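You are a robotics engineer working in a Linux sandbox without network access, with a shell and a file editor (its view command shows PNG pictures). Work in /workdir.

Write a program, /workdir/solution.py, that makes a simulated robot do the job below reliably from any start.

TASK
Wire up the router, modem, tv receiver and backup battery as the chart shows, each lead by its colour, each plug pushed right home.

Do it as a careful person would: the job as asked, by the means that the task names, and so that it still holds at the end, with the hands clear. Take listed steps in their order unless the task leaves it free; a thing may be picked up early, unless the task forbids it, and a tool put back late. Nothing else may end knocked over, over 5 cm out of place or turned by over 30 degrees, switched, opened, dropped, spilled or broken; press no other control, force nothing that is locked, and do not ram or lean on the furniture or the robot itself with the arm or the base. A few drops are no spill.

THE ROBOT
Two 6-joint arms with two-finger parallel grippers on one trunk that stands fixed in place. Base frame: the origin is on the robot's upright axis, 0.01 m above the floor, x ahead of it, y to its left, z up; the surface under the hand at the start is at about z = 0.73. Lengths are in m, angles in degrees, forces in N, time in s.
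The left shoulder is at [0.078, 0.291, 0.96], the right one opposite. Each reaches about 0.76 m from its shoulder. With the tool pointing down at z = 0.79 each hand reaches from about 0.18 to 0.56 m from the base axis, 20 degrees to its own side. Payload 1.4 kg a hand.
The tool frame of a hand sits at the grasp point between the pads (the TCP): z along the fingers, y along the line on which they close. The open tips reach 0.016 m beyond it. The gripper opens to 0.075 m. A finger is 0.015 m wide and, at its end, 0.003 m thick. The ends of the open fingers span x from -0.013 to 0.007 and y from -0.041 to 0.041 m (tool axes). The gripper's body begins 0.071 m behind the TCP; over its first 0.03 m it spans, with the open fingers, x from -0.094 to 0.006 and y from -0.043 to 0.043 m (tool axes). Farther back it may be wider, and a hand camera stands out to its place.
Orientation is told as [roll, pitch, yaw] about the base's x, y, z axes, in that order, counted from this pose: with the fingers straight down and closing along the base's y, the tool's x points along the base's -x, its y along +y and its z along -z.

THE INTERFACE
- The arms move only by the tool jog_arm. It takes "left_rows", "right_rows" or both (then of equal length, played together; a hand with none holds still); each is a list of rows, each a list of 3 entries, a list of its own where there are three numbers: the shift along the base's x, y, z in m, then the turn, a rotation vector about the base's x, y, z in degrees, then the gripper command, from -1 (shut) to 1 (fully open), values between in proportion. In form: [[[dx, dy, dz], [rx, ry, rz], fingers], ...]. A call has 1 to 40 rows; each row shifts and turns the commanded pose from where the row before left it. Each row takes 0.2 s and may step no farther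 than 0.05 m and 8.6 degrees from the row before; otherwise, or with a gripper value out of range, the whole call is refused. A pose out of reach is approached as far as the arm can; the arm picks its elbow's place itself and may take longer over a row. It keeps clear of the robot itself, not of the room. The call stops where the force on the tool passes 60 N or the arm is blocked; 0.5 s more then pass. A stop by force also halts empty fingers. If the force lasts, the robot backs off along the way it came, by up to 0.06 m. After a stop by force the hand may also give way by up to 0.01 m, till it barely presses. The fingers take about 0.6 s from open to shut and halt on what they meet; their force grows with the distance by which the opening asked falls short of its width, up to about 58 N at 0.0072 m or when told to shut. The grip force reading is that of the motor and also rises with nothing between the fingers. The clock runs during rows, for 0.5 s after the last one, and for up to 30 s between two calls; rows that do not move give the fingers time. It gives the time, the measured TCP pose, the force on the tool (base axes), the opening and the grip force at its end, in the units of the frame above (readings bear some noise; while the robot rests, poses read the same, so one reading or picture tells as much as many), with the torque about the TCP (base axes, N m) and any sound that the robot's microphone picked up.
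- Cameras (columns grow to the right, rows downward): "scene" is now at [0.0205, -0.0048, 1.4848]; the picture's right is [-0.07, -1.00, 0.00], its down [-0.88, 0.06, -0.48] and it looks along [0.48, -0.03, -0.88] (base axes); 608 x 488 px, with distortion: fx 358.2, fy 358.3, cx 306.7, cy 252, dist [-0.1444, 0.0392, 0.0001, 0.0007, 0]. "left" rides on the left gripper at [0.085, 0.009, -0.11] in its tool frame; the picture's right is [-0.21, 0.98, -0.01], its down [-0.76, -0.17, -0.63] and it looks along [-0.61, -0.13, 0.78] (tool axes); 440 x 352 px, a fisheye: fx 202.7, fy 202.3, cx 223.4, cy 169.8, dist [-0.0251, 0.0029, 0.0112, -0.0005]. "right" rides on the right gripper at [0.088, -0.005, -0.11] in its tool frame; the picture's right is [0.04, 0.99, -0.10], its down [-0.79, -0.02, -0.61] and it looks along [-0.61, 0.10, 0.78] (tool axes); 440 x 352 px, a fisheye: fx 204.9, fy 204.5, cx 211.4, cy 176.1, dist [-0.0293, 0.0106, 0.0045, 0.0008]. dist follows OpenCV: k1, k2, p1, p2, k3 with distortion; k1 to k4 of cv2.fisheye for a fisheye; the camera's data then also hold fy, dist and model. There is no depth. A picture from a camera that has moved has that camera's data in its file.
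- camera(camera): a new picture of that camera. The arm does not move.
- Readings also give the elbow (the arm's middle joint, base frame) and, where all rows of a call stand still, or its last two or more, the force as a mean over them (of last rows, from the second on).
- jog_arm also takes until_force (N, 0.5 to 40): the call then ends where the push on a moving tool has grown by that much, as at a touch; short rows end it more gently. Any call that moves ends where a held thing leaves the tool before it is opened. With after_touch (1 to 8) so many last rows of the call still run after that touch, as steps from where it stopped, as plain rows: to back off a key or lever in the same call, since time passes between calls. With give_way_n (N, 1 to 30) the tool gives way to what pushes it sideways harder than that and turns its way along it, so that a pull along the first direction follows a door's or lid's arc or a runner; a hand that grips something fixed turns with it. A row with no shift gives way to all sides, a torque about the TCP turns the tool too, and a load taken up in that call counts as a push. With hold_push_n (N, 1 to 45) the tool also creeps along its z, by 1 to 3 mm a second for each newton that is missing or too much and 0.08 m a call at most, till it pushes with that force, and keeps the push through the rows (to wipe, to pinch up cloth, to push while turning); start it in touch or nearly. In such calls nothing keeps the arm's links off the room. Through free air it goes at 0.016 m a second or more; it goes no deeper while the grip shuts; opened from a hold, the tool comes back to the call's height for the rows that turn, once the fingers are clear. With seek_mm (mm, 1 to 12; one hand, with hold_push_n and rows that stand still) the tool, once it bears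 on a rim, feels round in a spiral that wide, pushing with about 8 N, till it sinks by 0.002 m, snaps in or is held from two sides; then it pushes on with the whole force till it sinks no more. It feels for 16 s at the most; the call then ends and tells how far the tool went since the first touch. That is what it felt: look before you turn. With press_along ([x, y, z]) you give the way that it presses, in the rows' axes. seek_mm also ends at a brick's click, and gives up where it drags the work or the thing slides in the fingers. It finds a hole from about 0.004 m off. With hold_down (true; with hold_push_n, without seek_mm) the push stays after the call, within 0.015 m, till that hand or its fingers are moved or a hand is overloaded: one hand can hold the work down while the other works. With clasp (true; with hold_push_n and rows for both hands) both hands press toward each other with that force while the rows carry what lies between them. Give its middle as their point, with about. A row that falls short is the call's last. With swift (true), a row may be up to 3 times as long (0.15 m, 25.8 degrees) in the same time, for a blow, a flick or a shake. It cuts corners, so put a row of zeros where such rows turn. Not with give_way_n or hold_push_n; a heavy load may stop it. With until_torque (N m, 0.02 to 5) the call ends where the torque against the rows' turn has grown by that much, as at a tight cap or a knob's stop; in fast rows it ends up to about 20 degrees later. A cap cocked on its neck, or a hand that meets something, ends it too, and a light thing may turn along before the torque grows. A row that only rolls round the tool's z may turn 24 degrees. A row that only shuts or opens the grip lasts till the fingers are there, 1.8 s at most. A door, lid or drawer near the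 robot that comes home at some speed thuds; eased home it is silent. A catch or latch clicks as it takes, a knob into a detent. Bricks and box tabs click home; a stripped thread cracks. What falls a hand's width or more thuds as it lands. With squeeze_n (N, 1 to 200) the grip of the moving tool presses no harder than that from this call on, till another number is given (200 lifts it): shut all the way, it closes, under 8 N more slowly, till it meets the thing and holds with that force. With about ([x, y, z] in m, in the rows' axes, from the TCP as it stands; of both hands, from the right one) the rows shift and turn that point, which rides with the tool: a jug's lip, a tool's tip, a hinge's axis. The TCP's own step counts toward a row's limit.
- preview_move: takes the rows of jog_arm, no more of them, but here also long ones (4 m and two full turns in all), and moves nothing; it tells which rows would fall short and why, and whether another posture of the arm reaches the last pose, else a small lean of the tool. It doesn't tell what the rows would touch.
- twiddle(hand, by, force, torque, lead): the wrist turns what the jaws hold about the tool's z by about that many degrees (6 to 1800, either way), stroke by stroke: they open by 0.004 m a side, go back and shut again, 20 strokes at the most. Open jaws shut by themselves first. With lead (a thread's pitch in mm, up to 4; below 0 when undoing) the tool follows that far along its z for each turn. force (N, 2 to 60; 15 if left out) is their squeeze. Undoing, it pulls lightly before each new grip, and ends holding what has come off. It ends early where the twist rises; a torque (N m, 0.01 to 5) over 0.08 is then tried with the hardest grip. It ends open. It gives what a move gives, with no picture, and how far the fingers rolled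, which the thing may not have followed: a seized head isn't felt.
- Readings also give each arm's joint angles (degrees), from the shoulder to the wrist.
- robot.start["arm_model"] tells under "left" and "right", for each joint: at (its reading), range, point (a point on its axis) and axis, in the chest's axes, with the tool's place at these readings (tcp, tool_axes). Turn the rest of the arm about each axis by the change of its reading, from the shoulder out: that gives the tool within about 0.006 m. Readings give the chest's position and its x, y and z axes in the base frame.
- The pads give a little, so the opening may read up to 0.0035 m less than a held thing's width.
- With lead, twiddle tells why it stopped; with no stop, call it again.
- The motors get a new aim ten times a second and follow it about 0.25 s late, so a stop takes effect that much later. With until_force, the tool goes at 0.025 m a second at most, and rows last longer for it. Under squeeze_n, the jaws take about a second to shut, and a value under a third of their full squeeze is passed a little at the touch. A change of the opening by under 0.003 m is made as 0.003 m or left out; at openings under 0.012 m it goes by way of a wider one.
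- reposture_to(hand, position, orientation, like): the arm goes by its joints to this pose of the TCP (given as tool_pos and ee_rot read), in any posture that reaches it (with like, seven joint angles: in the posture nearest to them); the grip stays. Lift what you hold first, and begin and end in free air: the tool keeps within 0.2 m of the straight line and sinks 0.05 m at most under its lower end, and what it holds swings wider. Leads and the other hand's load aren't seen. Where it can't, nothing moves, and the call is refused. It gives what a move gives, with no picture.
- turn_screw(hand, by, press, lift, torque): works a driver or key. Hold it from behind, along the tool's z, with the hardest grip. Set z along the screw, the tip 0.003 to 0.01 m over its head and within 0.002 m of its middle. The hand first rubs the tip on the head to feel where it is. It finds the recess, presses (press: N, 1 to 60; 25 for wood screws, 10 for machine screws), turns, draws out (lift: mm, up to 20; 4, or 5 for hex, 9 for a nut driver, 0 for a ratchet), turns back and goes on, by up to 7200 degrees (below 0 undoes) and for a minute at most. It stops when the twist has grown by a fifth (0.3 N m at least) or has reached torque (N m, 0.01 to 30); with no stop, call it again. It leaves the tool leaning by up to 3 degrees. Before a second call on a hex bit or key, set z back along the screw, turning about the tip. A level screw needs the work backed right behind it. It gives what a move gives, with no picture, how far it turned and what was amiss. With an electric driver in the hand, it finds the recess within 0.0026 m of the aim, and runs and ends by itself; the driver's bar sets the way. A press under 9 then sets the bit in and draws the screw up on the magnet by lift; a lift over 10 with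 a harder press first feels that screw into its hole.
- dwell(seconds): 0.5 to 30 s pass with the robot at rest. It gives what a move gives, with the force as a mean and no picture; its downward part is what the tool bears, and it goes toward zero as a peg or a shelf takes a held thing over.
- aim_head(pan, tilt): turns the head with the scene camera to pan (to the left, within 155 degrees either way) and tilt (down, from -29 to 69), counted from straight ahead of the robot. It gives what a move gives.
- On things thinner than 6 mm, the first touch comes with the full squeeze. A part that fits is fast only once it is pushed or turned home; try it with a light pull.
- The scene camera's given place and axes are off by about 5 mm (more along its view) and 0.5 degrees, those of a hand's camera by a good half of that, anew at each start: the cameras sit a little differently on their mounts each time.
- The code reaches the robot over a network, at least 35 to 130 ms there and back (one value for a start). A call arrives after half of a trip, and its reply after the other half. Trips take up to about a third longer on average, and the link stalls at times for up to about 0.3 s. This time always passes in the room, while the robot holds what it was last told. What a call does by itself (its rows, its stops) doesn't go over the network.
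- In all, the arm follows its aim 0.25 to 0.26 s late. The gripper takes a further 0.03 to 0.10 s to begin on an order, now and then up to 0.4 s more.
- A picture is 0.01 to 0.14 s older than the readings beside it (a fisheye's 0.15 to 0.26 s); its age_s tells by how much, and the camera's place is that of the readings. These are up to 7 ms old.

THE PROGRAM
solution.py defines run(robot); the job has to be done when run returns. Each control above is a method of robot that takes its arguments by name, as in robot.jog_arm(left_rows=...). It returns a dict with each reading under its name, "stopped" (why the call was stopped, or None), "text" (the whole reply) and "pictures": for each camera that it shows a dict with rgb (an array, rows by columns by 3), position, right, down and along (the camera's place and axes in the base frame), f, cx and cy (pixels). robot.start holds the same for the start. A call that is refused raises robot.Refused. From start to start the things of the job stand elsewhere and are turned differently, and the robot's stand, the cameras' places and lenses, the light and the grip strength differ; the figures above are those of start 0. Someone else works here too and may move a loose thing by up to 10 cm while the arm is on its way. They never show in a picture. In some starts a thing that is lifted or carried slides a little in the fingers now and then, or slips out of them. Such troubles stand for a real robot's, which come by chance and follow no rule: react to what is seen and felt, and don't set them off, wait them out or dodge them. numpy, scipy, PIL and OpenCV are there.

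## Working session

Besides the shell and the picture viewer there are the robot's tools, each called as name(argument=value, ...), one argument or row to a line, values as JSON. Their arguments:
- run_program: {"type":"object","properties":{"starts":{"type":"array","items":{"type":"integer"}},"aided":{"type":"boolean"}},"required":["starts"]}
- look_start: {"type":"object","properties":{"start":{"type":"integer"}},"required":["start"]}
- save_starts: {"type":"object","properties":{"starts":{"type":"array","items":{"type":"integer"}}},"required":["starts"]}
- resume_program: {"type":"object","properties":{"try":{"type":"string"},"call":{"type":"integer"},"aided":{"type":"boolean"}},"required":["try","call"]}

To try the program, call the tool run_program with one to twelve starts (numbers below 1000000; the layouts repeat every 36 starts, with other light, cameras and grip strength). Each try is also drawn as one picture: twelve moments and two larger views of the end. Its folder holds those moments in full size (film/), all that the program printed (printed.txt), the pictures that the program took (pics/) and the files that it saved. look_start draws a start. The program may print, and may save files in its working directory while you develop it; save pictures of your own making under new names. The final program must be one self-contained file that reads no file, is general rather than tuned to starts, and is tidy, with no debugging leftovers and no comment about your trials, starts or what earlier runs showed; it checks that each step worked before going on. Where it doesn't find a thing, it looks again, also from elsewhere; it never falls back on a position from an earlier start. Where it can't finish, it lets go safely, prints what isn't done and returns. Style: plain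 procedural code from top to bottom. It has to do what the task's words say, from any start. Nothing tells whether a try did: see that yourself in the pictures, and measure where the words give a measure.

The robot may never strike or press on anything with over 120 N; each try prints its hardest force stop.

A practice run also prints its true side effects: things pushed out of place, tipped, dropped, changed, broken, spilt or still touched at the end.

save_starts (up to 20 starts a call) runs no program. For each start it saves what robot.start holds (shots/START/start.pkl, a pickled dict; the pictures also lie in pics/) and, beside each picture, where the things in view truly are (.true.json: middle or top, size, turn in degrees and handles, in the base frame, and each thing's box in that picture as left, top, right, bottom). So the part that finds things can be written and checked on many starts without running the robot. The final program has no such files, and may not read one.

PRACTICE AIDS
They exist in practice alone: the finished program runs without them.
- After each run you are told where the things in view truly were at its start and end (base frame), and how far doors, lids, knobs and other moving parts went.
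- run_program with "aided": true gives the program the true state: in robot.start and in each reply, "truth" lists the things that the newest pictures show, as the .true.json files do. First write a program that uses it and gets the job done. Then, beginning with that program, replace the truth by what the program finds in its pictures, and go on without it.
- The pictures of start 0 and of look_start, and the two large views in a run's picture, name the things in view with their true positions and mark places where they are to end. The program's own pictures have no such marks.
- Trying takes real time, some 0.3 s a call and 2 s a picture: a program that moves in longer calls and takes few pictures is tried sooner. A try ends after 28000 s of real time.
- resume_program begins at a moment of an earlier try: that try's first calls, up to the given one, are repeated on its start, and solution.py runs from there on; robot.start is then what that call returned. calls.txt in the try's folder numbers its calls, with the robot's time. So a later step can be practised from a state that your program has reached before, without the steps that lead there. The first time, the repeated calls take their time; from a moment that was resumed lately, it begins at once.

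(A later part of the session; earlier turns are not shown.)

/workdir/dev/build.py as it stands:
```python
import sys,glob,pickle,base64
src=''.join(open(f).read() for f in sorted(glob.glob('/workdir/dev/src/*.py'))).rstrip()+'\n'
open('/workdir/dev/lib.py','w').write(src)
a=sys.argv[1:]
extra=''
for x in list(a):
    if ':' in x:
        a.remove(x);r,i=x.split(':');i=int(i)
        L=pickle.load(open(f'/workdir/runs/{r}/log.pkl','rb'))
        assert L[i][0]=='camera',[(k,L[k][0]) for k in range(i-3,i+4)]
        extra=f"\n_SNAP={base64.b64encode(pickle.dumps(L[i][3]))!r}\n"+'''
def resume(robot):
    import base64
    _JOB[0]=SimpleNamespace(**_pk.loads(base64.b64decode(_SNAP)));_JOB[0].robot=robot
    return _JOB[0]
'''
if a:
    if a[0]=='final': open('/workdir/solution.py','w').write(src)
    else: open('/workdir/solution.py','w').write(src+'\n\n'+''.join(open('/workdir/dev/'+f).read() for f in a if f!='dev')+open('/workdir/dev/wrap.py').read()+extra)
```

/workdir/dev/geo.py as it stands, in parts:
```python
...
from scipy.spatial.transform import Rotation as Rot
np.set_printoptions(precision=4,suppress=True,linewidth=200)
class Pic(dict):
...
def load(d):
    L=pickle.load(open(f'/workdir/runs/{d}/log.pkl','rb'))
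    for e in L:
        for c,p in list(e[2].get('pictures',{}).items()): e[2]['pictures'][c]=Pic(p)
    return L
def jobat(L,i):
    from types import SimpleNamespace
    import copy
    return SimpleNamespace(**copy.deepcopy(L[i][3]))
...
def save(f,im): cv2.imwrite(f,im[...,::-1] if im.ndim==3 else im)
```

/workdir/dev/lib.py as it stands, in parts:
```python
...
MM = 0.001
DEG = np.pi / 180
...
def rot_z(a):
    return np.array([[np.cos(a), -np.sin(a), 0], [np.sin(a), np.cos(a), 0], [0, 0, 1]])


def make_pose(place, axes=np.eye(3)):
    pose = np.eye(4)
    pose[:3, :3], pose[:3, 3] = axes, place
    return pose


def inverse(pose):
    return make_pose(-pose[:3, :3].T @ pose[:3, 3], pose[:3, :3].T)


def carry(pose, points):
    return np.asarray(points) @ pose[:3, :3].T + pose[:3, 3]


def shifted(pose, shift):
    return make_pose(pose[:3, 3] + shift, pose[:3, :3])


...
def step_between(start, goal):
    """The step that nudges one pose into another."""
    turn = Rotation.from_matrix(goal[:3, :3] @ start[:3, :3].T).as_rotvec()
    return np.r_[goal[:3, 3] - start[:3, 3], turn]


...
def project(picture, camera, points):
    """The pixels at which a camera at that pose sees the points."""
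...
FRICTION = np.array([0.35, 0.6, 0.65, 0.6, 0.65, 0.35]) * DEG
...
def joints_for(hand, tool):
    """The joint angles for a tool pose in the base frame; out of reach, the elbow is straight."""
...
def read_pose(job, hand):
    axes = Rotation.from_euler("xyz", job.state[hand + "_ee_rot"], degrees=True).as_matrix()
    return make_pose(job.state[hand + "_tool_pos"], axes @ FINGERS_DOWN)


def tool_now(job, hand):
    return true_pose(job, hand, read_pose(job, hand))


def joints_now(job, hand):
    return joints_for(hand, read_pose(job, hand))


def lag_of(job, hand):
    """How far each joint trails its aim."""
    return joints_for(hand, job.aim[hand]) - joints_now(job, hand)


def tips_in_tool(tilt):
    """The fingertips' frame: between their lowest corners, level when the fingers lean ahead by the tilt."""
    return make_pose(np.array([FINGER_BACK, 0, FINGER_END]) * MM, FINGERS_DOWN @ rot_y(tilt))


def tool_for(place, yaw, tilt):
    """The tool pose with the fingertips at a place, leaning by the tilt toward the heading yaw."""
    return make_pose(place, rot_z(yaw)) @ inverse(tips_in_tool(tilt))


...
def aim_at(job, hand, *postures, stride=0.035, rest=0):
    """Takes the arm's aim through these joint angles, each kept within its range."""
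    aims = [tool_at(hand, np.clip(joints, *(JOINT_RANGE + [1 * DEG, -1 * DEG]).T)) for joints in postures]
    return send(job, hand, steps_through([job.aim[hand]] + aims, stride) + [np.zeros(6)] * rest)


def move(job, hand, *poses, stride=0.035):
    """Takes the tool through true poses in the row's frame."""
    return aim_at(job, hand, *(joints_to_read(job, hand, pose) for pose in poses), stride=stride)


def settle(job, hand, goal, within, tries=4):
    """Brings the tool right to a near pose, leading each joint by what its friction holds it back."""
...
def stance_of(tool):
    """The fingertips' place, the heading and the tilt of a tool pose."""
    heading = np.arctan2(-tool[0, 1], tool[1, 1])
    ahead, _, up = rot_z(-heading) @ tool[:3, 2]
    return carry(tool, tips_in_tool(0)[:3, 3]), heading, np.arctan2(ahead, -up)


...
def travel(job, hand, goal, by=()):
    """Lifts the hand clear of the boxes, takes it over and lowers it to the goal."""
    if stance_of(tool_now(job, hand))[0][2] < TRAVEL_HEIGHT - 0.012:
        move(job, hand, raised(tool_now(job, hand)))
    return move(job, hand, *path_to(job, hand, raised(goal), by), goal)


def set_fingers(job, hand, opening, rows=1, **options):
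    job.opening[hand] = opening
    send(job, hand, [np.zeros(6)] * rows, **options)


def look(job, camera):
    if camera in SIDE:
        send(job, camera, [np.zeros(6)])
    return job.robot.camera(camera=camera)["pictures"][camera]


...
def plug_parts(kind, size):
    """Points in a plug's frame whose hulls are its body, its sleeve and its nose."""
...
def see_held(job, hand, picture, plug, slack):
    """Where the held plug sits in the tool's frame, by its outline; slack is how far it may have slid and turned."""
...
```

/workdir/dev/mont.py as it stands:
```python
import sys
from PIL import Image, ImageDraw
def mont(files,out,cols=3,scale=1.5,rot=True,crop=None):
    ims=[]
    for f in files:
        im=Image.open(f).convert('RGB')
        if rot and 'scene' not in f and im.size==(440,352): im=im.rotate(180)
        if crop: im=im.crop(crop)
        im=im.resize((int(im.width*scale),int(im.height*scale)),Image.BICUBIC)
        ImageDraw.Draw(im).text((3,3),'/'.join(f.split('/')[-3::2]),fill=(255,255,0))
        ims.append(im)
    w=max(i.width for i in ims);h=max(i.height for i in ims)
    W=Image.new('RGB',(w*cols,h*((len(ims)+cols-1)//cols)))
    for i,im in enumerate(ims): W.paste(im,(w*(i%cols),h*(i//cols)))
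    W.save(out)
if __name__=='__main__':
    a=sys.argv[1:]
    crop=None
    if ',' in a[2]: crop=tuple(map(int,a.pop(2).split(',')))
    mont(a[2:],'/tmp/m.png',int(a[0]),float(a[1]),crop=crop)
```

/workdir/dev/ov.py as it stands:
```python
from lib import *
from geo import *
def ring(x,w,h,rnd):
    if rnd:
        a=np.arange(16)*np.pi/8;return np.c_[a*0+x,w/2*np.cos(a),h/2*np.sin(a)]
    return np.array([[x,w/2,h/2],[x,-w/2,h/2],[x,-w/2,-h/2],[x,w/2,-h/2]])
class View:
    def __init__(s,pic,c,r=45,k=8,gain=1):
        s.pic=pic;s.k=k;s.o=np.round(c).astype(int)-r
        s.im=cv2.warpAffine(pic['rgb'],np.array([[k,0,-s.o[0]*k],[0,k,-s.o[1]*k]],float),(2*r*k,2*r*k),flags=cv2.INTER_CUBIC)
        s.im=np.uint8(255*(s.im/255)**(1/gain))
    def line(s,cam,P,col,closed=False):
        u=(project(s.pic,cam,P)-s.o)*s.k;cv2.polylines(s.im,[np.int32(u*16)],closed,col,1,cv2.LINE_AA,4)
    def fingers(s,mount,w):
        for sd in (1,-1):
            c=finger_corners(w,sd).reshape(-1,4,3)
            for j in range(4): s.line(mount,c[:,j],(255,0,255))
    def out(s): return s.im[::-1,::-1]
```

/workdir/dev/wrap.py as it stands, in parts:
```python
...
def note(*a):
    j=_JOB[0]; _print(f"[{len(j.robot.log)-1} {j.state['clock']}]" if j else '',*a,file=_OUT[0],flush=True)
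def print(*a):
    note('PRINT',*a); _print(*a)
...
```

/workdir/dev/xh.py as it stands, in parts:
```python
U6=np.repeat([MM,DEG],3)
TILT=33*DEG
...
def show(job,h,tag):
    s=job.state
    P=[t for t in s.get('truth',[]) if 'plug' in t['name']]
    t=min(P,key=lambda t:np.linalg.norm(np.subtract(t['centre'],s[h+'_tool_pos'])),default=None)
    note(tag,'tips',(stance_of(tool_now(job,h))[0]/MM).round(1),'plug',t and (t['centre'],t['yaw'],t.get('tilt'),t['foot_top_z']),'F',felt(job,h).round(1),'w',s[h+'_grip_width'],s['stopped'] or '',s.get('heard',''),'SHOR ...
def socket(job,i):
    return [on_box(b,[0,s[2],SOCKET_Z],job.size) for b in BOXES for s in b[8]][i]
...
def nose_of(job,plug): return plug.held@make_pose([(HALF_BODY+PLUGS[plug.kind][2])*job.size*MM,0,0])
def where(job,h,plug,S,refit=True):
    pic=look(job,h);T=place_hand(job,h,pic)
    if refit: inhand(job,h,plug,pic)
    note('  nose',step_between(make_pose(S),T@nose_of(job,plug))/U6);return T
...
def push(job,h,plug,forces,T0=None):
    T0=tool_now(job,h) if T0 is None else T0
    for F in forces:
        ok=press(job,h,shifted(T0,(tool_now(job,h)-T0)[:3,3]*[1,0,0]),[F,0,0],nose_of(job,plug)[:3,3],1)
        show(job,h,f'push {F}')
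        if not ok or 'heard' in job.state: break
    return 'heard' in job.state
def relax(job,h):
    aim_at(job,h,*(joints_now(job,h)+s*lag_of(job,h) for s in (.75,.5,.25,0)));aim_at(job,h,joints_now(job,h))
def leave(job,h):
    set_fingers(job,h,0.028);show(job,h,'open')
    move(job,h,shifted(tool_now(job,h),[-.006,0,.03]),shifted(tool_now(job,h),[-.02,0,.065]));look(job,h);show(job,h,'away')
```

resume_program(
  try="007_start0",
  call=42,
  aided=true,
)

```text
start 0: the program ran to its end; ended at 157 s after 93 calls; force stops 0; side effects: none; picture: runs/011_start0/film.png
truly, at the start (base frame, m): blue lead middle [0.55, 0.386, 0.733]; blue network plug middle [0.45, 0.409, 0.736], turned 61.0 degrees; blue network plug middle [0.451, 0.438, 0.736], turned 70.0 degrees; red lead middle [0.471, 0.291, 0.732]; red round plug middle [0.323, 0.261, 0.736], turned 41.0 degrees; red flat plug middle [0.329, 0.346, 0.735], turned 81.0 degrees; green lead middle [0.313, 0.064, 0.733]; green round plug middle [0.321, 0.185, 0.736], turned -17.0 degrees; green round plug middle [0.402, 0.135, 0.736], turned -33.0 degrees; black lead middle [0.572, -0.394, 0.733]; black round plug middle [0.515, -0.462, 0.736], turned 103.0 degrees; black round plug middle [0.465, -0.444, 0.736], turned 119.0 degrees; yellow lead middle [0.501, -0.453, 0.735]; yellow network plug middle [0.349, -0.493, 0.736], turned 90.0 degrees; yellow network plug middle [0.345, -0.401, 0.736], turned 46.0 degrees
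truly, at the end (base frame, m): blue lead middle [0.55, 0.386, 0.733]; blue network plug middle [0.45, 0.409, 0.736], turned 61.0 degrees; blue network plug middle [0.451, 0.438, 0.736], turned 70.0 degrees; red lead middle [0.471, 0.291, 0.732]; red round plug middle [0.323, 0.261, 0.736], turned 41.0 degrees; red flat plug middle [0.329, 0.346, 0.735], turned 81.0 degrees; green lead middle [0.313, 0.064, 0.733]; green round plug middle [0.321, 0.185, 0.736], turned -17.0 degrees; green round plug middle [0.402, 0.135, 0.736], turned -33.0 degrees; black lead middle [0.568, -0.392, 0.733]; black round plug middle [0.508, -0.469, 0.736], turned 113.0 degrees; black round plug middle [0.467, -0.443, 0.736], turned 122.0 degrees; yellow lead middle [0.48, -0.417, 0.737]; yellow network plug middle [0.345, -0.493, 0.736], turned 87.0 degrees; yellow network plug middle [0.452, -0.283, 0.758], turned -91.0 degrees; wiring chart middle [0.799, -0.046, 0.856], turned -95.0 degrees
```

```bash
cd /workdir/dev; sed -i 's/precision=4/precision=2/' wrap.py; cat ../runs/011_start0/out.txt | sed -E 's/([0-9]\.[0-9][0-9])[0-9][0-9]([] ])/\1\2/g; s/ +/ /g' | cut -c1-200 ; python3 mont.py 5 1.8 140,110,300,270 $(ls ../runs/011_start0/pics/*right.png | tail -20)
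```

```text
[1 54.1] leeway 43.21902242755776
[4 60.1] relook [-122.5 -391.25 6. ] 140 0.92
[6 62.5] settle [-3.27 -2.04 -4.63 -0.19 0.84 -1.09] [ 2.72 -1.54 0.76] [-0.46 0.97 -0.20 -0.09 -0.59 -0.32]
[8 63.4] relook [-125.5 -390.5 6. ] 140 0.91
[9 65.0] settle [ -0.29 -0.657 -13.18 0. 0. -0. ] [ 3.20 -0.557 1.21] [-0.12 0.76 -0.06 -0.15 0.37 -0.04]
[10 66.2] settle [ 3.20 -0.557 1.21 -0.027 -0.01 -0.05] [ 1.90 -1.157 1.01] [ 0.23 0.605 -0.69 0.30 -0.59 -0.42]
[10 66.2] low tips [-130.7 -386.8 7. ] plug ([0.345, -0.401, 0.736], 46.0, 90, [0.73, 0.742]) F [ 0. -0. -1.5] w 0.03 
[11 67.3] down tips [-135.5 -385.9 4.9] plug ([0.345, -0.401, 0.736], 46.0, 90, [0.73, 0.742]) F [ 0.4 0. -3.9] w 0.03 
[12 68.1] down tips [-136.8 -385. 2.1] plug ([0.345, -0.401, 0.736], 46.0, 90, [0.73, 0.742]) F [ 0.5 -0.1 -3.5] w 0.03 
[13 69.0] down tips [-136.8 -385.5 0.4] plug ([0.345, -0.401, 0.736], 46.0, 90, [0.73, 0.742]) F [ 0.8 -0.1 -4.7] w 0.03 
[15 69.8] relook [-123.25 -390.5 6. ] 140 0.87
[15 69.8] grip miss [8.96 4.72 0.05]
[17 72.0] shut tips [-139.9 -384.5 -0.3] plug ([0.342, -0.406, 0.736], 50.0, 90, [0.73, 0.742]) F [ 0.1 -0. -1.2] w 0.01 
[19 72.9] held [ 18.03 1.33 3.81 3.97 -0.07 -179.53] 14
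[22 75.3] held [ 30.58 0.95 4.97 19.56 -0.04 -178.40] 25
[22 75.3] up tips [-145.7 -383. 78.2] plug ([0.336, -0.404, 0.814], 50.0, 91, [0.808, 0.821]) F [-0.4 0.3 5.1] w 0.01 
[22 75.3] lay leeway 18.473977515060216
[24 80.2] settle [ -1.25 4.16 -16.67 0.54 0.713 -0.07] [ 2.34 0.16 -0.57] [ 0.32 1.16 -0.08 -0.23 0.77 -0.57]
[24 80.2] laid tips [-130.3 -249.4 6.3] plug ([0.342, -0.281, 0.741], -6.0, 100, [0.731, 0.751]) F [ 0.6 1.8 -5.2] w 0.01 
[25 81.2] open tips [-132.2 -248.2 4.5] plug ([0.34, -0.282, 0.736], 18.0, 90, [0.73, 0.742]) F [ 0.5 1.2 -3.8] w 0.03 
[26 82.4] free tips [-138.6 -250.5 77.2] plug ([0.337, -0.284, 0.736], 20.0, 90, [0.73, 0.742]) F [-0.6 -0.8 4.7] w 0.03 
[28 83.3] relook [-134.5 -271.75 6. ] 115 0.93
[28 83.3] leeway -5.561730623609887
[31 91.2] relook [-135.25 -273.25 6. ] 115 0.91
[33 93.7] settle [ 1.66 0.10 -4.18 1.01 -2.531 5.622 ] [7.66 1.60 0.01] [-0.35 0.99 -0.09 -0.25 -0.433 -0.312 ]
[35 94.5] relook [-135.25 -275.5 6. ] 112 0.69
[36 96.1] settle [ 6.87 -0.788 -13.92 1.47 -3.39 2.43] [6.47 0.812 0.27] [-0.33 0.91 -0.08 -0.30 0.81 -0.10]
[37 97.1] settle [ 6.47 0.812 0.27 0.90 -2.40 3.63] [ 6.07 -0.188 0.17] [-0.236 1.02 -1.12 0.64 0.60 -0.06]
[37 97.1] low tips [-138.2 -284.6 7.8] plug ([0.337, -0.284, 0.736], 20.0, 90, [0.73, 0.742]) F [-0.3 0.4 0.1] w 0.03 
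[38 98.0] down tips [-133.4 -288.4 5.4] plug ([0.337, -0.284, 0.736], 20.0, 90, [0.73, 0.742]) F [-0.5 0.3 -2.4] w 0.03 
[39 98.8] down tips [-133.7 -288.4 3.6] plug ([0.337, -0.284, 0.736], 20.0, 90, [0.73, 0.742]) F [-0.4 0.4 -3. ] w 0.03 
[40 99.7] down tips [-133.8 -288.4 1.2] plug ([0.337, -0.284, 0.736], 20.0, 90, [0.73, 0.742]) F [-0.4 0.3 -2.5] w 0.03 
[42 100.5] relook [-136. -274. 6.] 112 0.51
[42 100.5] grip miss [ 4.32 -3.00 -0.06]
[44 102.8] shut tips [-133.7 -288.6 0.7] plug ([0.335, -0.286, 0.737], 16.0, 90, [0.73, 0.743]) F [-0.2 -0.1 -1.1] w 0.01 
[46 103.6] held [14.11 -0.32 3.25 -0.00 -1.58 -0.00] 12
[49 106.0] held [13.32 -0.44 1.94 -0.021 -4.57 -0.11] 13
[49 106.0] up tips [-137. -287.1 79. ] plug ([0.331, -0.285, 0.815], 16.0, 90, [0.808, 0.821]) F [ 0.1 -1.1 4.5] w 0.01 
[52 111.9] held [13.95 -0.15 2.04 0.00 -4.81 0.07 ] 21
[52 111.9] nose [-10.36 4.49 6.85 1.10 -1.30 0.70]
[53 113.8] settle [ 7.47 -4.02 -6.15 -1.04 1.35 -0.72] [0.77 0.97 0.14] [-0.29 0.55 -0.44 0.061 -0.46 0.35]
[54 115.0] settle [ 0.77 0.97 0.14 0.09 -0.17 0.07] [ 0.97 -2.12 1.04] [ 0.11 0.39 -0.29 -0.68 0.41 -0.37]
[55 116.3] settle [ 0.97 -2.12 1.04 -0.06 -0.35 -0.23] [2.77 0.67 1.54] [-0.28 -0.64 0.39 -0.87 -0.32 0.27]
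[56 117.7] settle [ 2.77 0.67 1.54 0.16 -0.56 -0.05] [ 0.17 -1.82 0.64] [-0.13 -0.72 -0.56 -0.614 0.35 -0.22]
[58 118.5] nose [-4.43 1.34 -1.23 -0.04 0.33 0.01]
[59 119.8] settle [ 1.32 -1.40 1.02 0.00 -0.04 -0.00] [ 2.52 -0.20 1.22] [-0.30 -0.48 -0.88 0.413 0.38 0.16]
[60 121.0] settle [ 2.52 -0.20 1.22 -0.09 -0.73 -0.26] [ 1.52 -1.10 1.42] [ 0.19 -0.76 0.57 -0.688 -0.72 -0.32]
[61 122.2] settle [ 1.52 -1.10 1.42 -0.01 -0.08 -0.04] [-1.47 -0.50 -1.17] [-0.31 -0.80 -0.36 -0.12 0.24 0.13]
[62 123.5] settle [-1.47 -0.50 -1.17 -0.05 -0.12 -0.07] [0.72 0.99 0.72] [-0.30 -0.81 0.30 -0.38 -0.43 -0.03]
[64 124.3] nose [-3.28 1.69 -0.92 -0.09 -0.05 0.44]
[65 125.5] settle [ 0.29 -1.40 0.98 0.05 0.02 -0.23] [ 1.79 -1.20 1.48] [-0.41 -0.772 -0.68 0.37 0.34 0.02]
[66 126.8] settle [ 1.79 -1.20 1.48 -0.21 -0.42 -0.38] [-1.10 1.19 -0.61] [-0.307 -0.77 -0.52 -0.62 -0.47 -0.446 ]
[67 128.2] settle [-1.10 1.19 -0.61 0. 0. 0. ] [ 0.29 -2.60 0.08] [-0.05 -0.72 0.49 -0.41 -0.41 -0.18]
[68 129.3] settle [ 0.29 -2.60 0.08 0. 0. -0. ] [ 0.59 -0.70 0.58] [-0.46 -0.53 0.216 -0.12 0.42 0.31]
[69 130.5] push 1 tips [ -41.6 -261.5 28. ] plug ([0.446, -0.281, 0.759], -92.0, 85, [0.751, 0.767]) F [ 0.5 -0.1 0.5] w 0.01 
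[70 131.8] push 2 tips [ -39. -261.8 29.4] plug ([0.448, -0.282, 0.76], -92.0, 86, [0.752, 0.768]) F [ 1.7 -0. -0.8] w 0.01 
[71 133.0] push 3 tips [ -37.7 -262.4 29.7] plug ([0.449, -0.282, 0.76], -92.0, 85, [0.752, 0.769]) F [ 3.2 0. -1.5] w 0.01 
[73 133.8] held [14.45 -0.21 1.81 0.04 -3.74 0.08] 19
[73 133.8] nose [ 3.03 -0.15 1.94 -0.37 0.44 -0.01]
[74 135.7] push 5 tips [ -36.9 -262.5 29.6] plug ([0.449, -0.282, 0.76], -92.0, 85, [0.752, 0.768]) F [ 5. -0. -1.5] w 0.01 
[75 137.1] push 7 tips [ -34.7 -262. 30. ] plug ([0.451, -0.282, 0.76], -92.0, 85, [0.752, 0.768]) F [ 6.9 -0. -1.3] w 0.01 
[76 138.6] push 9 tips [ -33.6 -262.6 30.1] plug ([0.451, -0.282, 0.76], -92.0, 85, [0.752, 0.768]) F [ 9. -0. -1.7] w 0.01 
[77 140.0] push 11 tips [ -32.7 -262.6 30.4] plug ([0.451, -0.282, 0.76], -92.0, 85, [0.752, 0.768]) F [11.1 -0. -2. ] w 0.01 
[78 141.5] push 13 tips [ -32.1 -262.7 30.7] plug ([0.451, -0.282, 0.76], -92.0, 85, [0.752, 0.768]) F [13.1 -0.2 -2.2] w 0.01 
[79 142.9] push 15 tips [ -31.2 -262.6 31.4] plug ([0.452, -0.282, 0.76], -92.0, 85, [0.752, 0.768]) F [15.4 -0.1 -2.7] w 0.01 
[80 144.3] push 17 tips [ -30.4 -262.8 31.6] plug ([0.452, -0.282, 0.76], -92.0, 85, [0.752, 0.769]) F [17.4 -0.1 -2.8] w 0.01 
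[81 145.8] push 19 tips [ -29.4 -262.7 31.6] plug ([0.452, -0.282, 0.76], -92.0, 85, [0.752, 0.768]) F [19.2 -0.2 -2.6] w 0.01 
[82 147.2] push 21 tips [ -28.4 -262.8 32.2] plug ([0.452, -0.282, 0.76], -92.0, 85, [0.752, 0.768]) F [21.4 -0.2 -3. ] w 0.01 
[83 148.5] push 23 tips [ -35.5 -261.9 29.3] plug ([0.452, -0.282, 0.76], -92.0, 85, [0.752, 0.768]) F [0. 0. 0.] w 0.01 stopped in row 4 (right hand): the arm was blocked; the commanded pose is now t
[85 149.3] held [14.50 -0.11 1.50 0.10 -3.48 0.17] 19
[85 149.3] nose [ 6.39 -0.07 1.119 0.05 1.16 -0.02]
[89 152.9] held [14.80 -0.009 1.36 0.14 -3.47 0.28] 19
[89 152.9] nose [6.687 0.09 0.91 0.10 1.2 0.07]
[90 154.4] open tips [ -33.9 -262.3 29.9] plug ([0.452, -0.283, 0.758], -91.0, 91, [0.751, 0.765]) F [-0.1 0. 0. ] w 0.02 
[93 156.5] away tips [ -48. -262.6 91.5] plug ([0.452, -0.283, 0.758], -91.0, 91, [0.751, 0.765]) F [-2.6 -0.1 4.9] w 0.02 
```

View /tmp/m.png

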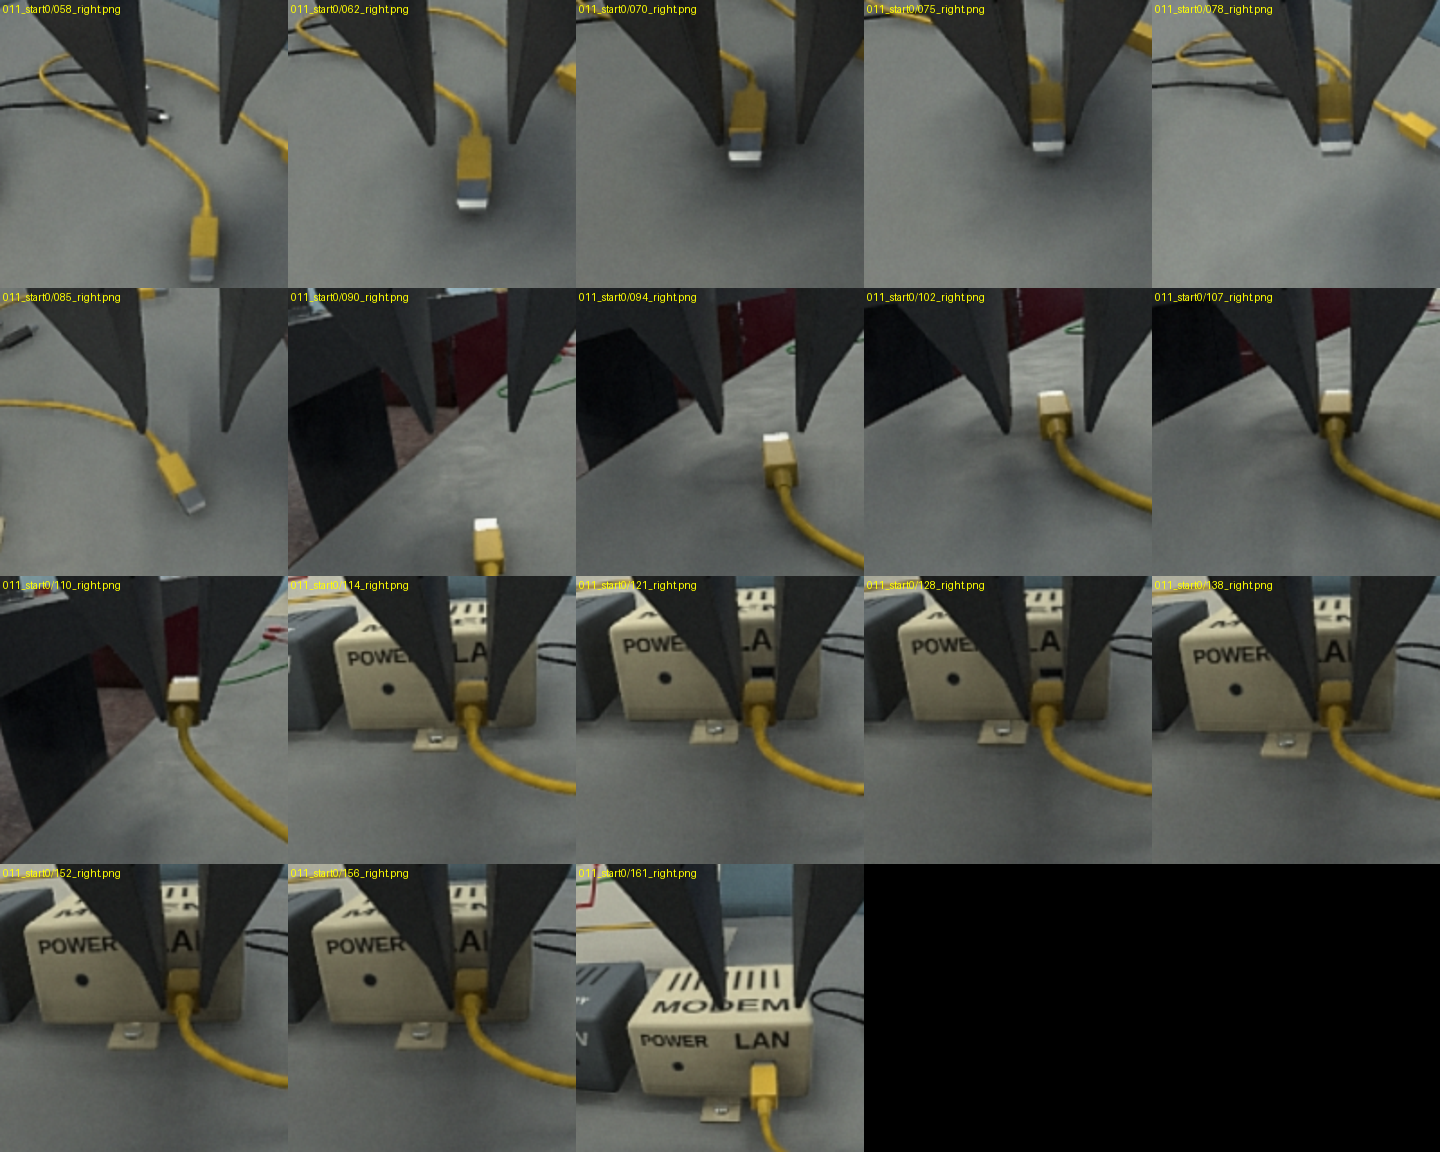

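```bash
cd /workdir/dev; cat > x5.py <<'E'
def run(robot):
    job=resume(robot);h='right'
    move(job,h,shifted(tool_now(job,h),[-.04,0,0.01]))
    q0=joints_for(h,job.aim[h]);s=np.array([1,1,-1,1,1,1])
    for u in list(range(1,10))+list(range(8,-10,-1))+list(range(-8,10)):
        aim_at(job,h,q0+u*.25*FRICTION*s);note(u,(joints_now(job,h)-q0)/FRICTION*s,lag_of(job,h)/FRICTION*s)
    rng=np.random.default_rng(0)
    for n,rep,amp in ((10,1,2.5),(10,1,2.5),(10,1,2.5),(20,1,2.5),(20,1,2.5),(20,1,2.5),(8,2,1.6),(8,2,1.6),(8,2,1.6),(16,2,1.6),(16,2,1.6),(16,2,1.6)):
        g=q0+rng.normal(size=6)*FRICTION
        qs=[g+(-1)**k*amp*(1-k/n)*FRICTION*s for k in range(n+1) for _ in range(rep)]
        aim_at(job,h,*qs,stride=.05);note('dither',n,rep,lag_of(job,h)/FRICTION,step_between(read_pose(job,h),job.aim[h])/U6)
E
python3 build.py xh.py x5.py 011_start0:52; grep -n "camera" ../runs/011_start0/calls.txt | sed -n '20,28p'
```

```text
64:64 75.4 s camera
70:70 83.4 s camera
73:73 91.3 s camera
77:77 94.6 s camera
84:84 100.6 s camera
88:88 103.7 s camera
91:91 106.2 s camera
94:94 112.0 s camera
100:100 118.7 s camera
```

resume_program(
  try="011_start0",
  call=94,
)

```text
start 0: the program ran to its end; ended at 209 s after 58 calls; force stops 0; side effects: net yellow lead b is still touched; picture: runs/012_start0/film.png
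truly, at the start (base frame, m): blue lead middle [0.55, 0.386, 0.733]; blue network plug middle [0.45, 0.409, 0.736], turned 61.0 degrees; blue network plug middle [0.451, 0.438, 0.736], turned 70.0 degrees; red lead middle [0.471, 0.291, 0.732]; red round plug middle [0.323, 0.261, 0.736], turned 41.0 degrees; red flat plug middle [0.329, 0.346, 0.735], turned 81.0 degrees; green lead middle [0.313, 0.064, 0.733]; green round plug middle [0.321, 0.185, 0.736], turned -17.0 degrees; green round plug middle [0.402, 0.135, 0.736], turned -33.0 degrees; black lead middle [0.572, -0.394, 0.733]; black round plug middle [0.515, -0.462, 0.736], turned 103.0 degrees; black round plug middle [0.465, -0.444, 0.736], turned 119.0 degrees; yellow lead middle [0.501, -0.453, 0.735]; yellow network plug middle [0.349, -0.493, 0.736], turned 90.0 degrees; yellow network plug middle [0.345, -0.401, 0.736], turned 46.0 degrees
truly, at the end (base frame, m): blue lead middle [0.55, 0.386, 0.733]; blue network plug middle [0.45, 0.409, 0.736], turned 61.0 degrees; blue network plug middle [0.451, 0.438, 0.736], turned 70.0 degrees; red lead middle [0.471, 0.291, 0.732]; red round plug middle [0.323, 0.261, 0.736], turned 41.0 degrees; red flat plug middle [0.329, 0.346, 0.735], turned 81.0 degrees; green lead middle [0.313, 0.064, 0.733]; green round plug middle [0.321, 0.185, 0.736], turned -17.0 degrees; green round plug middle [0.402, 0.135, 0.736], turned -33.0 degrees; black lead middle [0.568, -0.392, 0.733]; black round plug middle [0.508, -0.469, 0.736], turned 113.0 degrees; black round plug middle [0.467, -0.443, 0.736], turned 123.0 degrees; yellow lead middle [0.455, -0.404, 0.742]; yellow network plug middle [0.341, -0.496, 0.736], turned 88.0 degrees; yellow network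 plug middle [0.394, -0.27, 0.77], turned -91.0 degrees
```

```bash
cd /workdir/dev; cat ../runs/012_start0/out.txt | cut -d' ' -f3- | cut -c1-200
```

```text
1 [-1.02  1.39  0.85  0.98  0.69  1.44] [ 1.27 -1.14 -0.6  -0.73 -0.44 -1.19]
2 [0.03 1.4  0.63 0.92 0.43 0.99] [ 0.47 -0.9  -0.13 -0.42  0.07 -0.49]
3 [0.38 1.39 0.55 0.81 0.64 1.19] [ 0.37 -0.64  0.2  -0.06  0.11 -0.44]
4 [0.64 1.34 0.54 0.85 0.65 1.21] [ 0.36 -0.34  0.46  0.15  0.35 -0.21]
5 [0.63 1.43 0.69 1.02 1.13 1.2 ] [ 0.62 -0.18  0.56  0.23  0.12  0.05]
6 [1.4  1.39 0.65 1.04 1.   1.28] [0.1  0.11 0.85 0.46 0.5  0.22]
7 [2.09 1.44 0.65 1.   0.97 1.17] [-0.34  0.31  1.1   0.75  0.78  0.58]
8 [1.64 1.68 1.26 1.47 1.65 1.3 ] [0.36 0.32 0.74 0.53 0.35 0.7 ]
9 [1.92 1.74 1.59 1.97 1.73 2.53] [ 0.33  0.51  0.66  0.28  0.52 -0.28]
8 [2.33 1.7  1.54 1.96 1.55 1.92] [-0.33  0.3   0.46  0.04  0.45  0.08]
7 [2.08 1.68 1.52 1.96 1.55 1.89] [-0.33  0.07  0.23 -0.21  0.2  -0.14]
6 [1.63 1.65 1.48 1.95 1.51 1.78] [-0.13 -0.15  0.02 -0.45 -0.01 -0.28]
5 [2.08 1.58 1.61 1.65 1.33 0.95] [-0.83 -0.33 -0.36 -0.4  -0.08  0.3 ]
4 [1.65 1.59 1.61 1.65 1.37 1.08] [-0.65 -0.59 -0.61 -0.65 -0.37 -0.08]
3 [1.81 1.52 1.35 1.16 0.98 0.99] [-1.06 -0.77 -0.6  -0.41 -0.23 -0.24]
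2 [1.51 1.5  1.38 1.2  1.06 1.25] [-1.01 -1.   -0.88 -0.7  -0.56 -0.75]
1 [1.61 1.45 1.34 1.27 0.65 0.91] [-1.36 -1.2  -1.09 -1.02 -0.4  -0.66]
0 [1.26 1.15 0.46 0.97 0.49 0.67] [-1.26 -1.15 -0.46 -0.97 -0.49 -0.67]
-1 [0.71 0.94 0.34 0.89 0.46 0.67] [-0.96 -1.19 -0.59 -1.14 -0.71 -0.92]
-2 [ 0.41  0.74  0.09  0.54 -0.03  0.23] [-0.91 -1.24 -0.59 -1.04 -0.47 -0.73]
-3 [-0.35  0.69 -0.12  0.57 -0.19  0.12] [-0.4  -1.44 -0.63 -1.32 -0.56 -0.87]
-4 [-0.46  0.64 -0.25  0.31 -0.26 -0.01] [-0.54 -1.64 -0.75 -1.31 -0.74 -0.99]
-5 [-0.98  0.1  -0.94 -0.54 -0.52 -0.45] [-0.27 -1.35 -0.31 -0.71 -0.73 -0.8 ]
-6 [-1.52 -0.02 -1.1  -0.74 -0.63 -0.21] [ 0.02 -1.48 -0.4  -0.76 -0.87 -1.29]
-7 [-1.57 -0.17 -1.29 -0.9  -1.02 -0.4 ] [-0.18 -1.58 -0.46 -0.85 -0.73 -1.35]
-8 [-1.53 -0.84 -1.63 -1.09 -1.1  -0.35] [-0.47 -1.16 -0.37 -0.91 -0.9  -1.65]
-9 [-1.42 -1.05 -1.76 -1.17 -1.31 -1.41] [-0.83 -1.2  -0.49 -1.08 -0.94 -0.84]
-8 [-1.42 -1.05 -1.76 -1.17 -1.31 -1.41] [-0.58 -0.95 -0.24 -0.83 -0.69 -0.59]
-7 [-1.51 -1.02 -1.84 -1.33 -1.06 -1.08] [-0.24 -0.73  0.09 -0.42 -0.69 -0.67]
-6 [-1.39 -0.88 -1.72 -1.32 -1.09 -0.69] [-0.11 -0.62  0.22 -0.18 -0.41 -0.81]
-5 [-0.87 -1.05 -1.81 -1.25 -1.15 -0.9 ] [-0.38 -0.2   0.56 -0.   -0.1  -0.35]
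-4 [-0.79 -0.96 -1.7  -0.89 -1.12 -1.02] [-0.21 -0.04  0.7  -0.11  0.12  0.02]
-3 [-0.7  -0.74 -1.13 -0.67 -1.02 -0.57] [-0.05 -0.01  0.38 -0.08  0.27 -0.18]
-2 [-0.11 -0.93 -1.3  -0.66 -1.1  -0.84] [-0.39  0.43  0.8   0.16  0.6   0.34]
-1 [-0.11 -0.8  -1.12 -0.76 -1.05 -0.56] [-0.14  0.55  0.87  0.51  0.8   0.31]
0 [-0.23 -0.46 -0.65 -0.51 -0.54 -0.48] [0.23 0.46 0.65 0.51 0.54 0.48]
1 [ 0.66 -0.26 -0.38  0.12 -0.62 -0.09] [-0.41  0.51  0.63  0.13  0.87  0.34]
2 [ 0.97 -0.24 -0.46  0.02 -0.7  -0.36] [-0.47  0.74  0.96  0.48  1.2   0.86]
3 [ 0.72 -0.02 -0.13  0.38  0.09  0.56] [0.03 0.77 0.88 0.37 0.66 0.19]
4 [ 0.86  0.03 -0.18  0.27  0.13  0.69] [0.14 0.97 1.18 0.73 0.87 0.31]
5 [ 0.94  0.22 -0.14  0.04  0.64  0.87] [0.31 1.03 1.39 1.21 0.61 0.38]
6 [ 0.88  0.22 -0.15  0.04  0.66  0.92] [0.62 1.28 1.65 1.46 0.84 0.58]
7 [1.19 0.91 1.06 1.42 1.15 1.04] [0.56 0.84 0.69 0.33 0.6  0.71]
8 [2.23 1.32 1.11 1.61 1.01 1.3 ] [-0.23  0.68  0.89  0.39  0.99  0.7 ]
9 [1.88 1.49 1.18 1.56 2.02 2.59] [ 0.37  0.76  1.07  0.69  0.23 -0.34]
dither 10 1 [-0.28 -0.29 -0.48  0.36 -0.02 -0.39] [ 2.02 -0.3   1.9   0.08 -0.27 -0.22]
dither 10 1 [-0.04 -0.43 -0.05 -0.31 -0.35 -0.34] [ 1.81 -0.49  1.77 -0.09 -0.49 -0.23]
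dither 10 1 [-0.6  -1.09  0.56 -0.93  0.22 -0.49] [ 1.48 -0.54  2.74  0.27 -0.84 -0.28]
dither 20 1 [-0.58 -0.25 -0.46 -0.33  0.01 -0.57] [ 3.58 -0.62  2.23  0.16 -0.65 -0.38]
dither 20 1 [-0.79 -0.22 -0.44 -0.22  0.21 -0.18] [ 3.08 -0.84  2.09  0.2  -0.53 -0.26]
dither 20 1 [ 0.1  -0.81 -0.18 -0.17 -0.09 -0.93] [ 2.71  0.47  3.15  0.16 -0.71 -0.28]
dither 8 2 [-0.05 -0.84  0.19 -0.05 -0.38 -0.63] [ 0.76 -0.6   2.09 -0.08 -0.43 -0.33]
dither 8 2 [-0.25 -0.26 -0.11 -0.03 -0.1  -0.47] [ 1.14 -0.43  1.13  0.05 -0.25 -0.26]
dither 8 2 [ 0.35 -0.38 -0.41  0.16 -0.29 -0.66] [ 2.31  0.52  2.16 -0.01 -0.42 -0.17]
dither 16 2 [ 0.   -0.26 -0.15 -0.09  0.04 -0.51] [ 1.4   0.34  1.28  0.13 -0.31 -0.14]
dither 16 2 [ 0.05 -0.08  0.19 -0.34 -0.08 -0.38] [ 0.05  0.05  0.01  0.03 -0.13 -0.12]
dither 16 2 [-0.26 -0.04  0.06 -0.54 -0.17 -0.41] [ 1.19 -0.61  0.44  0.01 -0.32 -0.27]
```

```bash
cd /workdir/dev; cat >> ov.py <<'E'
U6=np.repeat([MM,DEG],3)
def draw_plug(v,cam,pose,kind,size,col):
    for P in plug_parts(kind,size):
        P=carry(pose,P);n=len(P)//2
        v.line(cam,P[:n],col,True);v.line(cam,P[n:],col,True)
        if n==4:
            for j in range(4): v.line(cam,P[j::4],col)
E
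cat > d5.py <<'E'
from ov import *
np.set_printoptions(precision=2)
L=load('011_start0');ims=[];h='right'
for i,t,turn,al in ((19,15,180,13),(46,33,0,13),(52,33,0,13)):
    pic=L[i][2]['pictures'][h];job=jobat(L,i)
    plug=SimpleNamespace(colour='yellow',kind='network',held=tips_in_tool(t*DEG)@make_pose([al*MM,0,6*MM],rot_z(turn*DEG)))
    v=View(pic,project(pic,job.mount[h],plug.held[:3,3]),28,10,1.3)
    v.fingers(job.mount[h],job.state[h+'_grip_width'])
    draw_plug(v,job.mount[h],plug.held,'network',job.size,(0,255,255))
    H,n=see_held(job,h,pic,plug,np.array([3,1,.7,1,1,1])*U6);print(step_between(plug.held,H)/U6,step_between(np.eye(4),inverse(tips_in_tool(t*DEG))@H)/U6,n,stance_of(tool_now(job,h))[2]/DEG)
    draw_plug(v,job.mount[h],H,'network',job.size,(255,0,0))
    ims.append(v.out())
save('/tmp/m.png',np.hstack(ims))
E
python3 d5.py
```

```text
[-1.65  1.23  0.2  -0.   -0.76 -0.24] [  14.64    1.23    6.23    1.2    -0.09 -179.76] 13.834981 13.102873761144616
[ 3.32  0.59 -1.76  0.04 -0.   -0.01] [ 9.25  0.59  5.67 -0.04 -0.   -0.01] 15.24773 31.685770722893178
[ 2.4   0.87  0.76 -0.2   1.2   0.1 ] [11.4   0.87  4.05  0.22  1.2   0.02] 24.752493 28.837992155754026
```

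View /tmp/m.png

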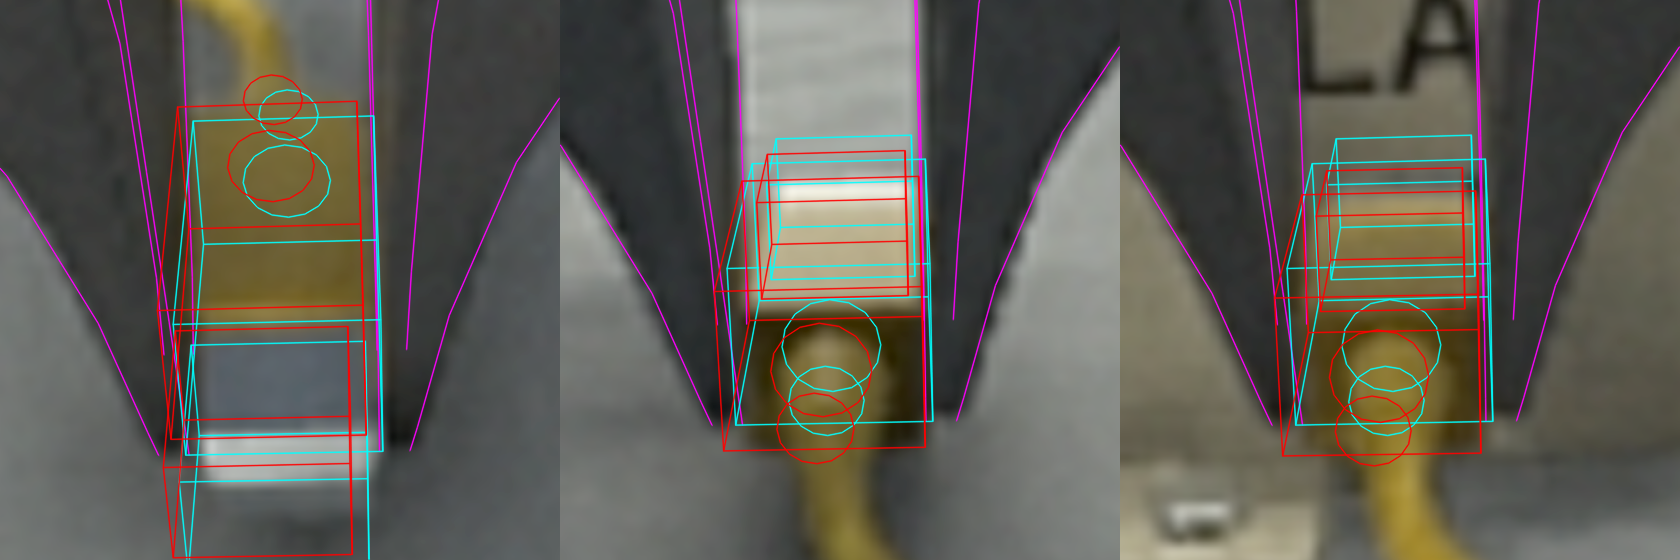

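```bash
cd /workdir/dev; cat > x5.py <<'E'
def run(robot):
    job=resume(robot);h='right';S=socket(job,9)
    plug=SimpleNamespace(colour='yellow',kind='network',held=tips_in_tool(TILT)@make_pose([.008,0,.005]))
    set_fingers(job,h,0.022);show(job,h,'open')
    T=where(job,h,plug,S,False)
    settle(job,h,tool_now(job,h)@inverse(T)@make_pose(S+[.002,0,0])@inverse(nose_of(job,plug)),1*MM)
    set_fingers(job,h,0,2);show(job,h,'shut');where(job,h,plug,S,False)
    push(job,h,plug,(3,5,7,9,11,13,15,17,19,21));where(job,h,plug,S,False)
    relax(job,h);where(job,h,plug,S,False)
    leave(job,h)
    for y,yaw,z,t in ((-.0,80,.045,10),(-.02,60,.02,35)):
        travel(job,h,tool_for(S+[-.035,y-.02,z-.028],yaw*DEG,t*DEG));look(job,h)
E
python3 build.py xh.py x5.py 011_start0:89
```

```text
(no output)
```

resume_program(
  try="011_start0",
  call=131,
  aided=true,
)

```text
start 0: the program ran to its end; ended at 185 s after 31 calls; force stops 0; side effects: the hand isn't clear of net yellow lead b; picture: runs/013_start0/film.png
truly, at the start (base frame, m): blue lead middle [0.55, 0.386, 0.733]; blue network plug middle [0.45, 0.409, 0.736], turned 61.0 degrees; blue network plug middle [0.451, 0.438, 0.736], turned 70.0 degrees; red lead middle [0.471, 0.291, 0.732]; red round plug middle [0.323, 0.261, 0.736], turned 41.0 degrees; red flat plug middle [0.329, 0.346, 0.735], turned 81.0 degrees; green lead middle [0.313, 0.064, 0.733]; green round plug middle [0.321, 0.185, 0.736], turned -17.0 degrees; green round plug middle [0.402, 0.135, 0.736], turned -33.0 degrees; black lead middle [0.572, -0.394, 0.733]; black round plug middle [0.515, -0.462, 0.736], turned 103.0 degrees; black round plug middle [0.465, -0.444, 0.736], turned 119.0 degrees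; yellow lead middle [0.501, -0.453, 0.735]; yellow network plug middle [0.349, -0.493, 0.736], turned 90.0 degrees; yellow network plug middle [0.345, -0.401, 0.736], turned 46.0 degrees
truly, at the end (base frame, m): blue lead middle [0.55, 0.386, 0.733]; blue network plug middle [0.45, 0.409, 0.736], turned 61.0 degrees; blue network plug middle [0.451, 0.438, 0.736], turned 70.0 degrees; red lead middle [0.471, 0.291, 0.732]; red round plug middle [0.323, 0.261, 0.736], turned 41.0 degrees; red flat plug middle [0.329, 0.346, 0.735], turned 81.0 degrees; green lead middle [0.313, 0.064, 0.733]; green round plug middle [0.321, 0.185, 0.736], turned -17.0 degrees; green round plug middle [0.402, 0.135, 0.736], turned -33.0 degrees; black lead middle [0.568, -0.392, 0.733]; black round plug middle [0.508, -0.469, 0.736], turned 113.0 degrees; black round plug middle [0.467, -0.443, 0.736], turned 122.0 degrees; yellow lead middle [0.483, -0.417, 0.737]; yellow network plug middle [0.345, -0.493, 0.736], turned 87.0 degrees; yellow network plug middle [0.458, -0.282, 0.758], turned -92.0 degrees; wiring chart middle [0.799, -0.046, 0.856], turned -95.0 degrees
```

```bash
cd /workdir/dev; cat ../runs/013_start0/out.txt | cut -d' ' -f3- | cut -c1-200;  python3 mont.py 3 2.4 120,70,320,270 $(ls ../runs/013_start0/pics/*right.png | tail -3)
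```

```text
open tips [ -33.9 -262.6   30. ] plug ([0.452, -0.283, 0.758], -89.0, 91, [0.752, 0.765]) F [-0.1  0.  -0.1] w 0.0223   
  nose [ 1.51  0.3   4.01 -0.04  4.76 -0.15]
   settle [-0.99 -0.42 -6.92 -0.19 -4.75  0.17] [-6.39 -0.32 -1.72] [ 0.25 -0.89  0.92  0.76 -0.4   0.37]
   settle [-6.39 -0.32 -1.72  0.11  1.35  0.06] [-3.59  0.78 -0.52] [-0.23 -1.09  0.83  1.85  0.74  0.28]
   settle [-3.59  0.78 -0.52 -0.01  0.96  0.2 ] [-5.99 -1.62 -3.02] [ 0.13 -1.13 -0.15  1.83  0.55  0.26]
   settle [-5.99 -1.62 -3.02 -0.17  1.08 -0.31] [-0.39  1.68 -0.82] [-0.13 -0.94  0.6   1.55  0.02 -0.07]
shut tips [ -33.2 -263.4   23.6] plug ([0.452, -0.283, 0.758], -90.0, 91, [0.752, 0.765]) F [-3.3 -0.4  5.1] w 0.0137   
  nose [ 1.72 -1.45  0.08  0.03 -0.34 -0.37]
push 3 tips [ -32.  -262.5   24. ] plug ([0.452, -0.283, 0.758], -91.0, 91, [0.752, 0.765]) F [ 2.6 -0.1  0.2] w 0.0134   
push 5 tips [ -30.4 -262.4   23.8] plug ([0.453, -0.282, 0.758], -91.0, 91, [0.752, 0.765]) F [ 3.9 -0.2  1. ] w 0.0134   
push 7 tips [ -27.3 -262.9   24.1] plug ([0.456, -0.282, 0.758], -91.0, 91, [0.751, 0.765]) F [ 4.9 -0.2  1.8] w 0.0134   
push 9 tips [ -24.7 -262.8   24.6] plug ([0.458, -0.282, 0.758], -92.0, 91, [0.751, 0.765]) F [ 7.4 -0.2  1. ] w 0.0134  snap 
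  nose [ 6.89 -0.81  0.46  0.07 -0.9  -0.52]
  nose [ 7.32 -0.53  0.33  0.13 -1.04 -0.38]
open tips [ -26.  -262.2   23.4] plug ([0.458, -0.282, 0.758], -92.0, 91, [0.751, 0.765]) F [-0.7 -0.   0.8] w 0.0283   
away tips [ -35.7 -261.8   88.9] plug ([0.458, -0.282, 0.758], -92.0, 91, [0.751, 0.765]) F [-4.  -0.1  5. ] w 0.0283   
```

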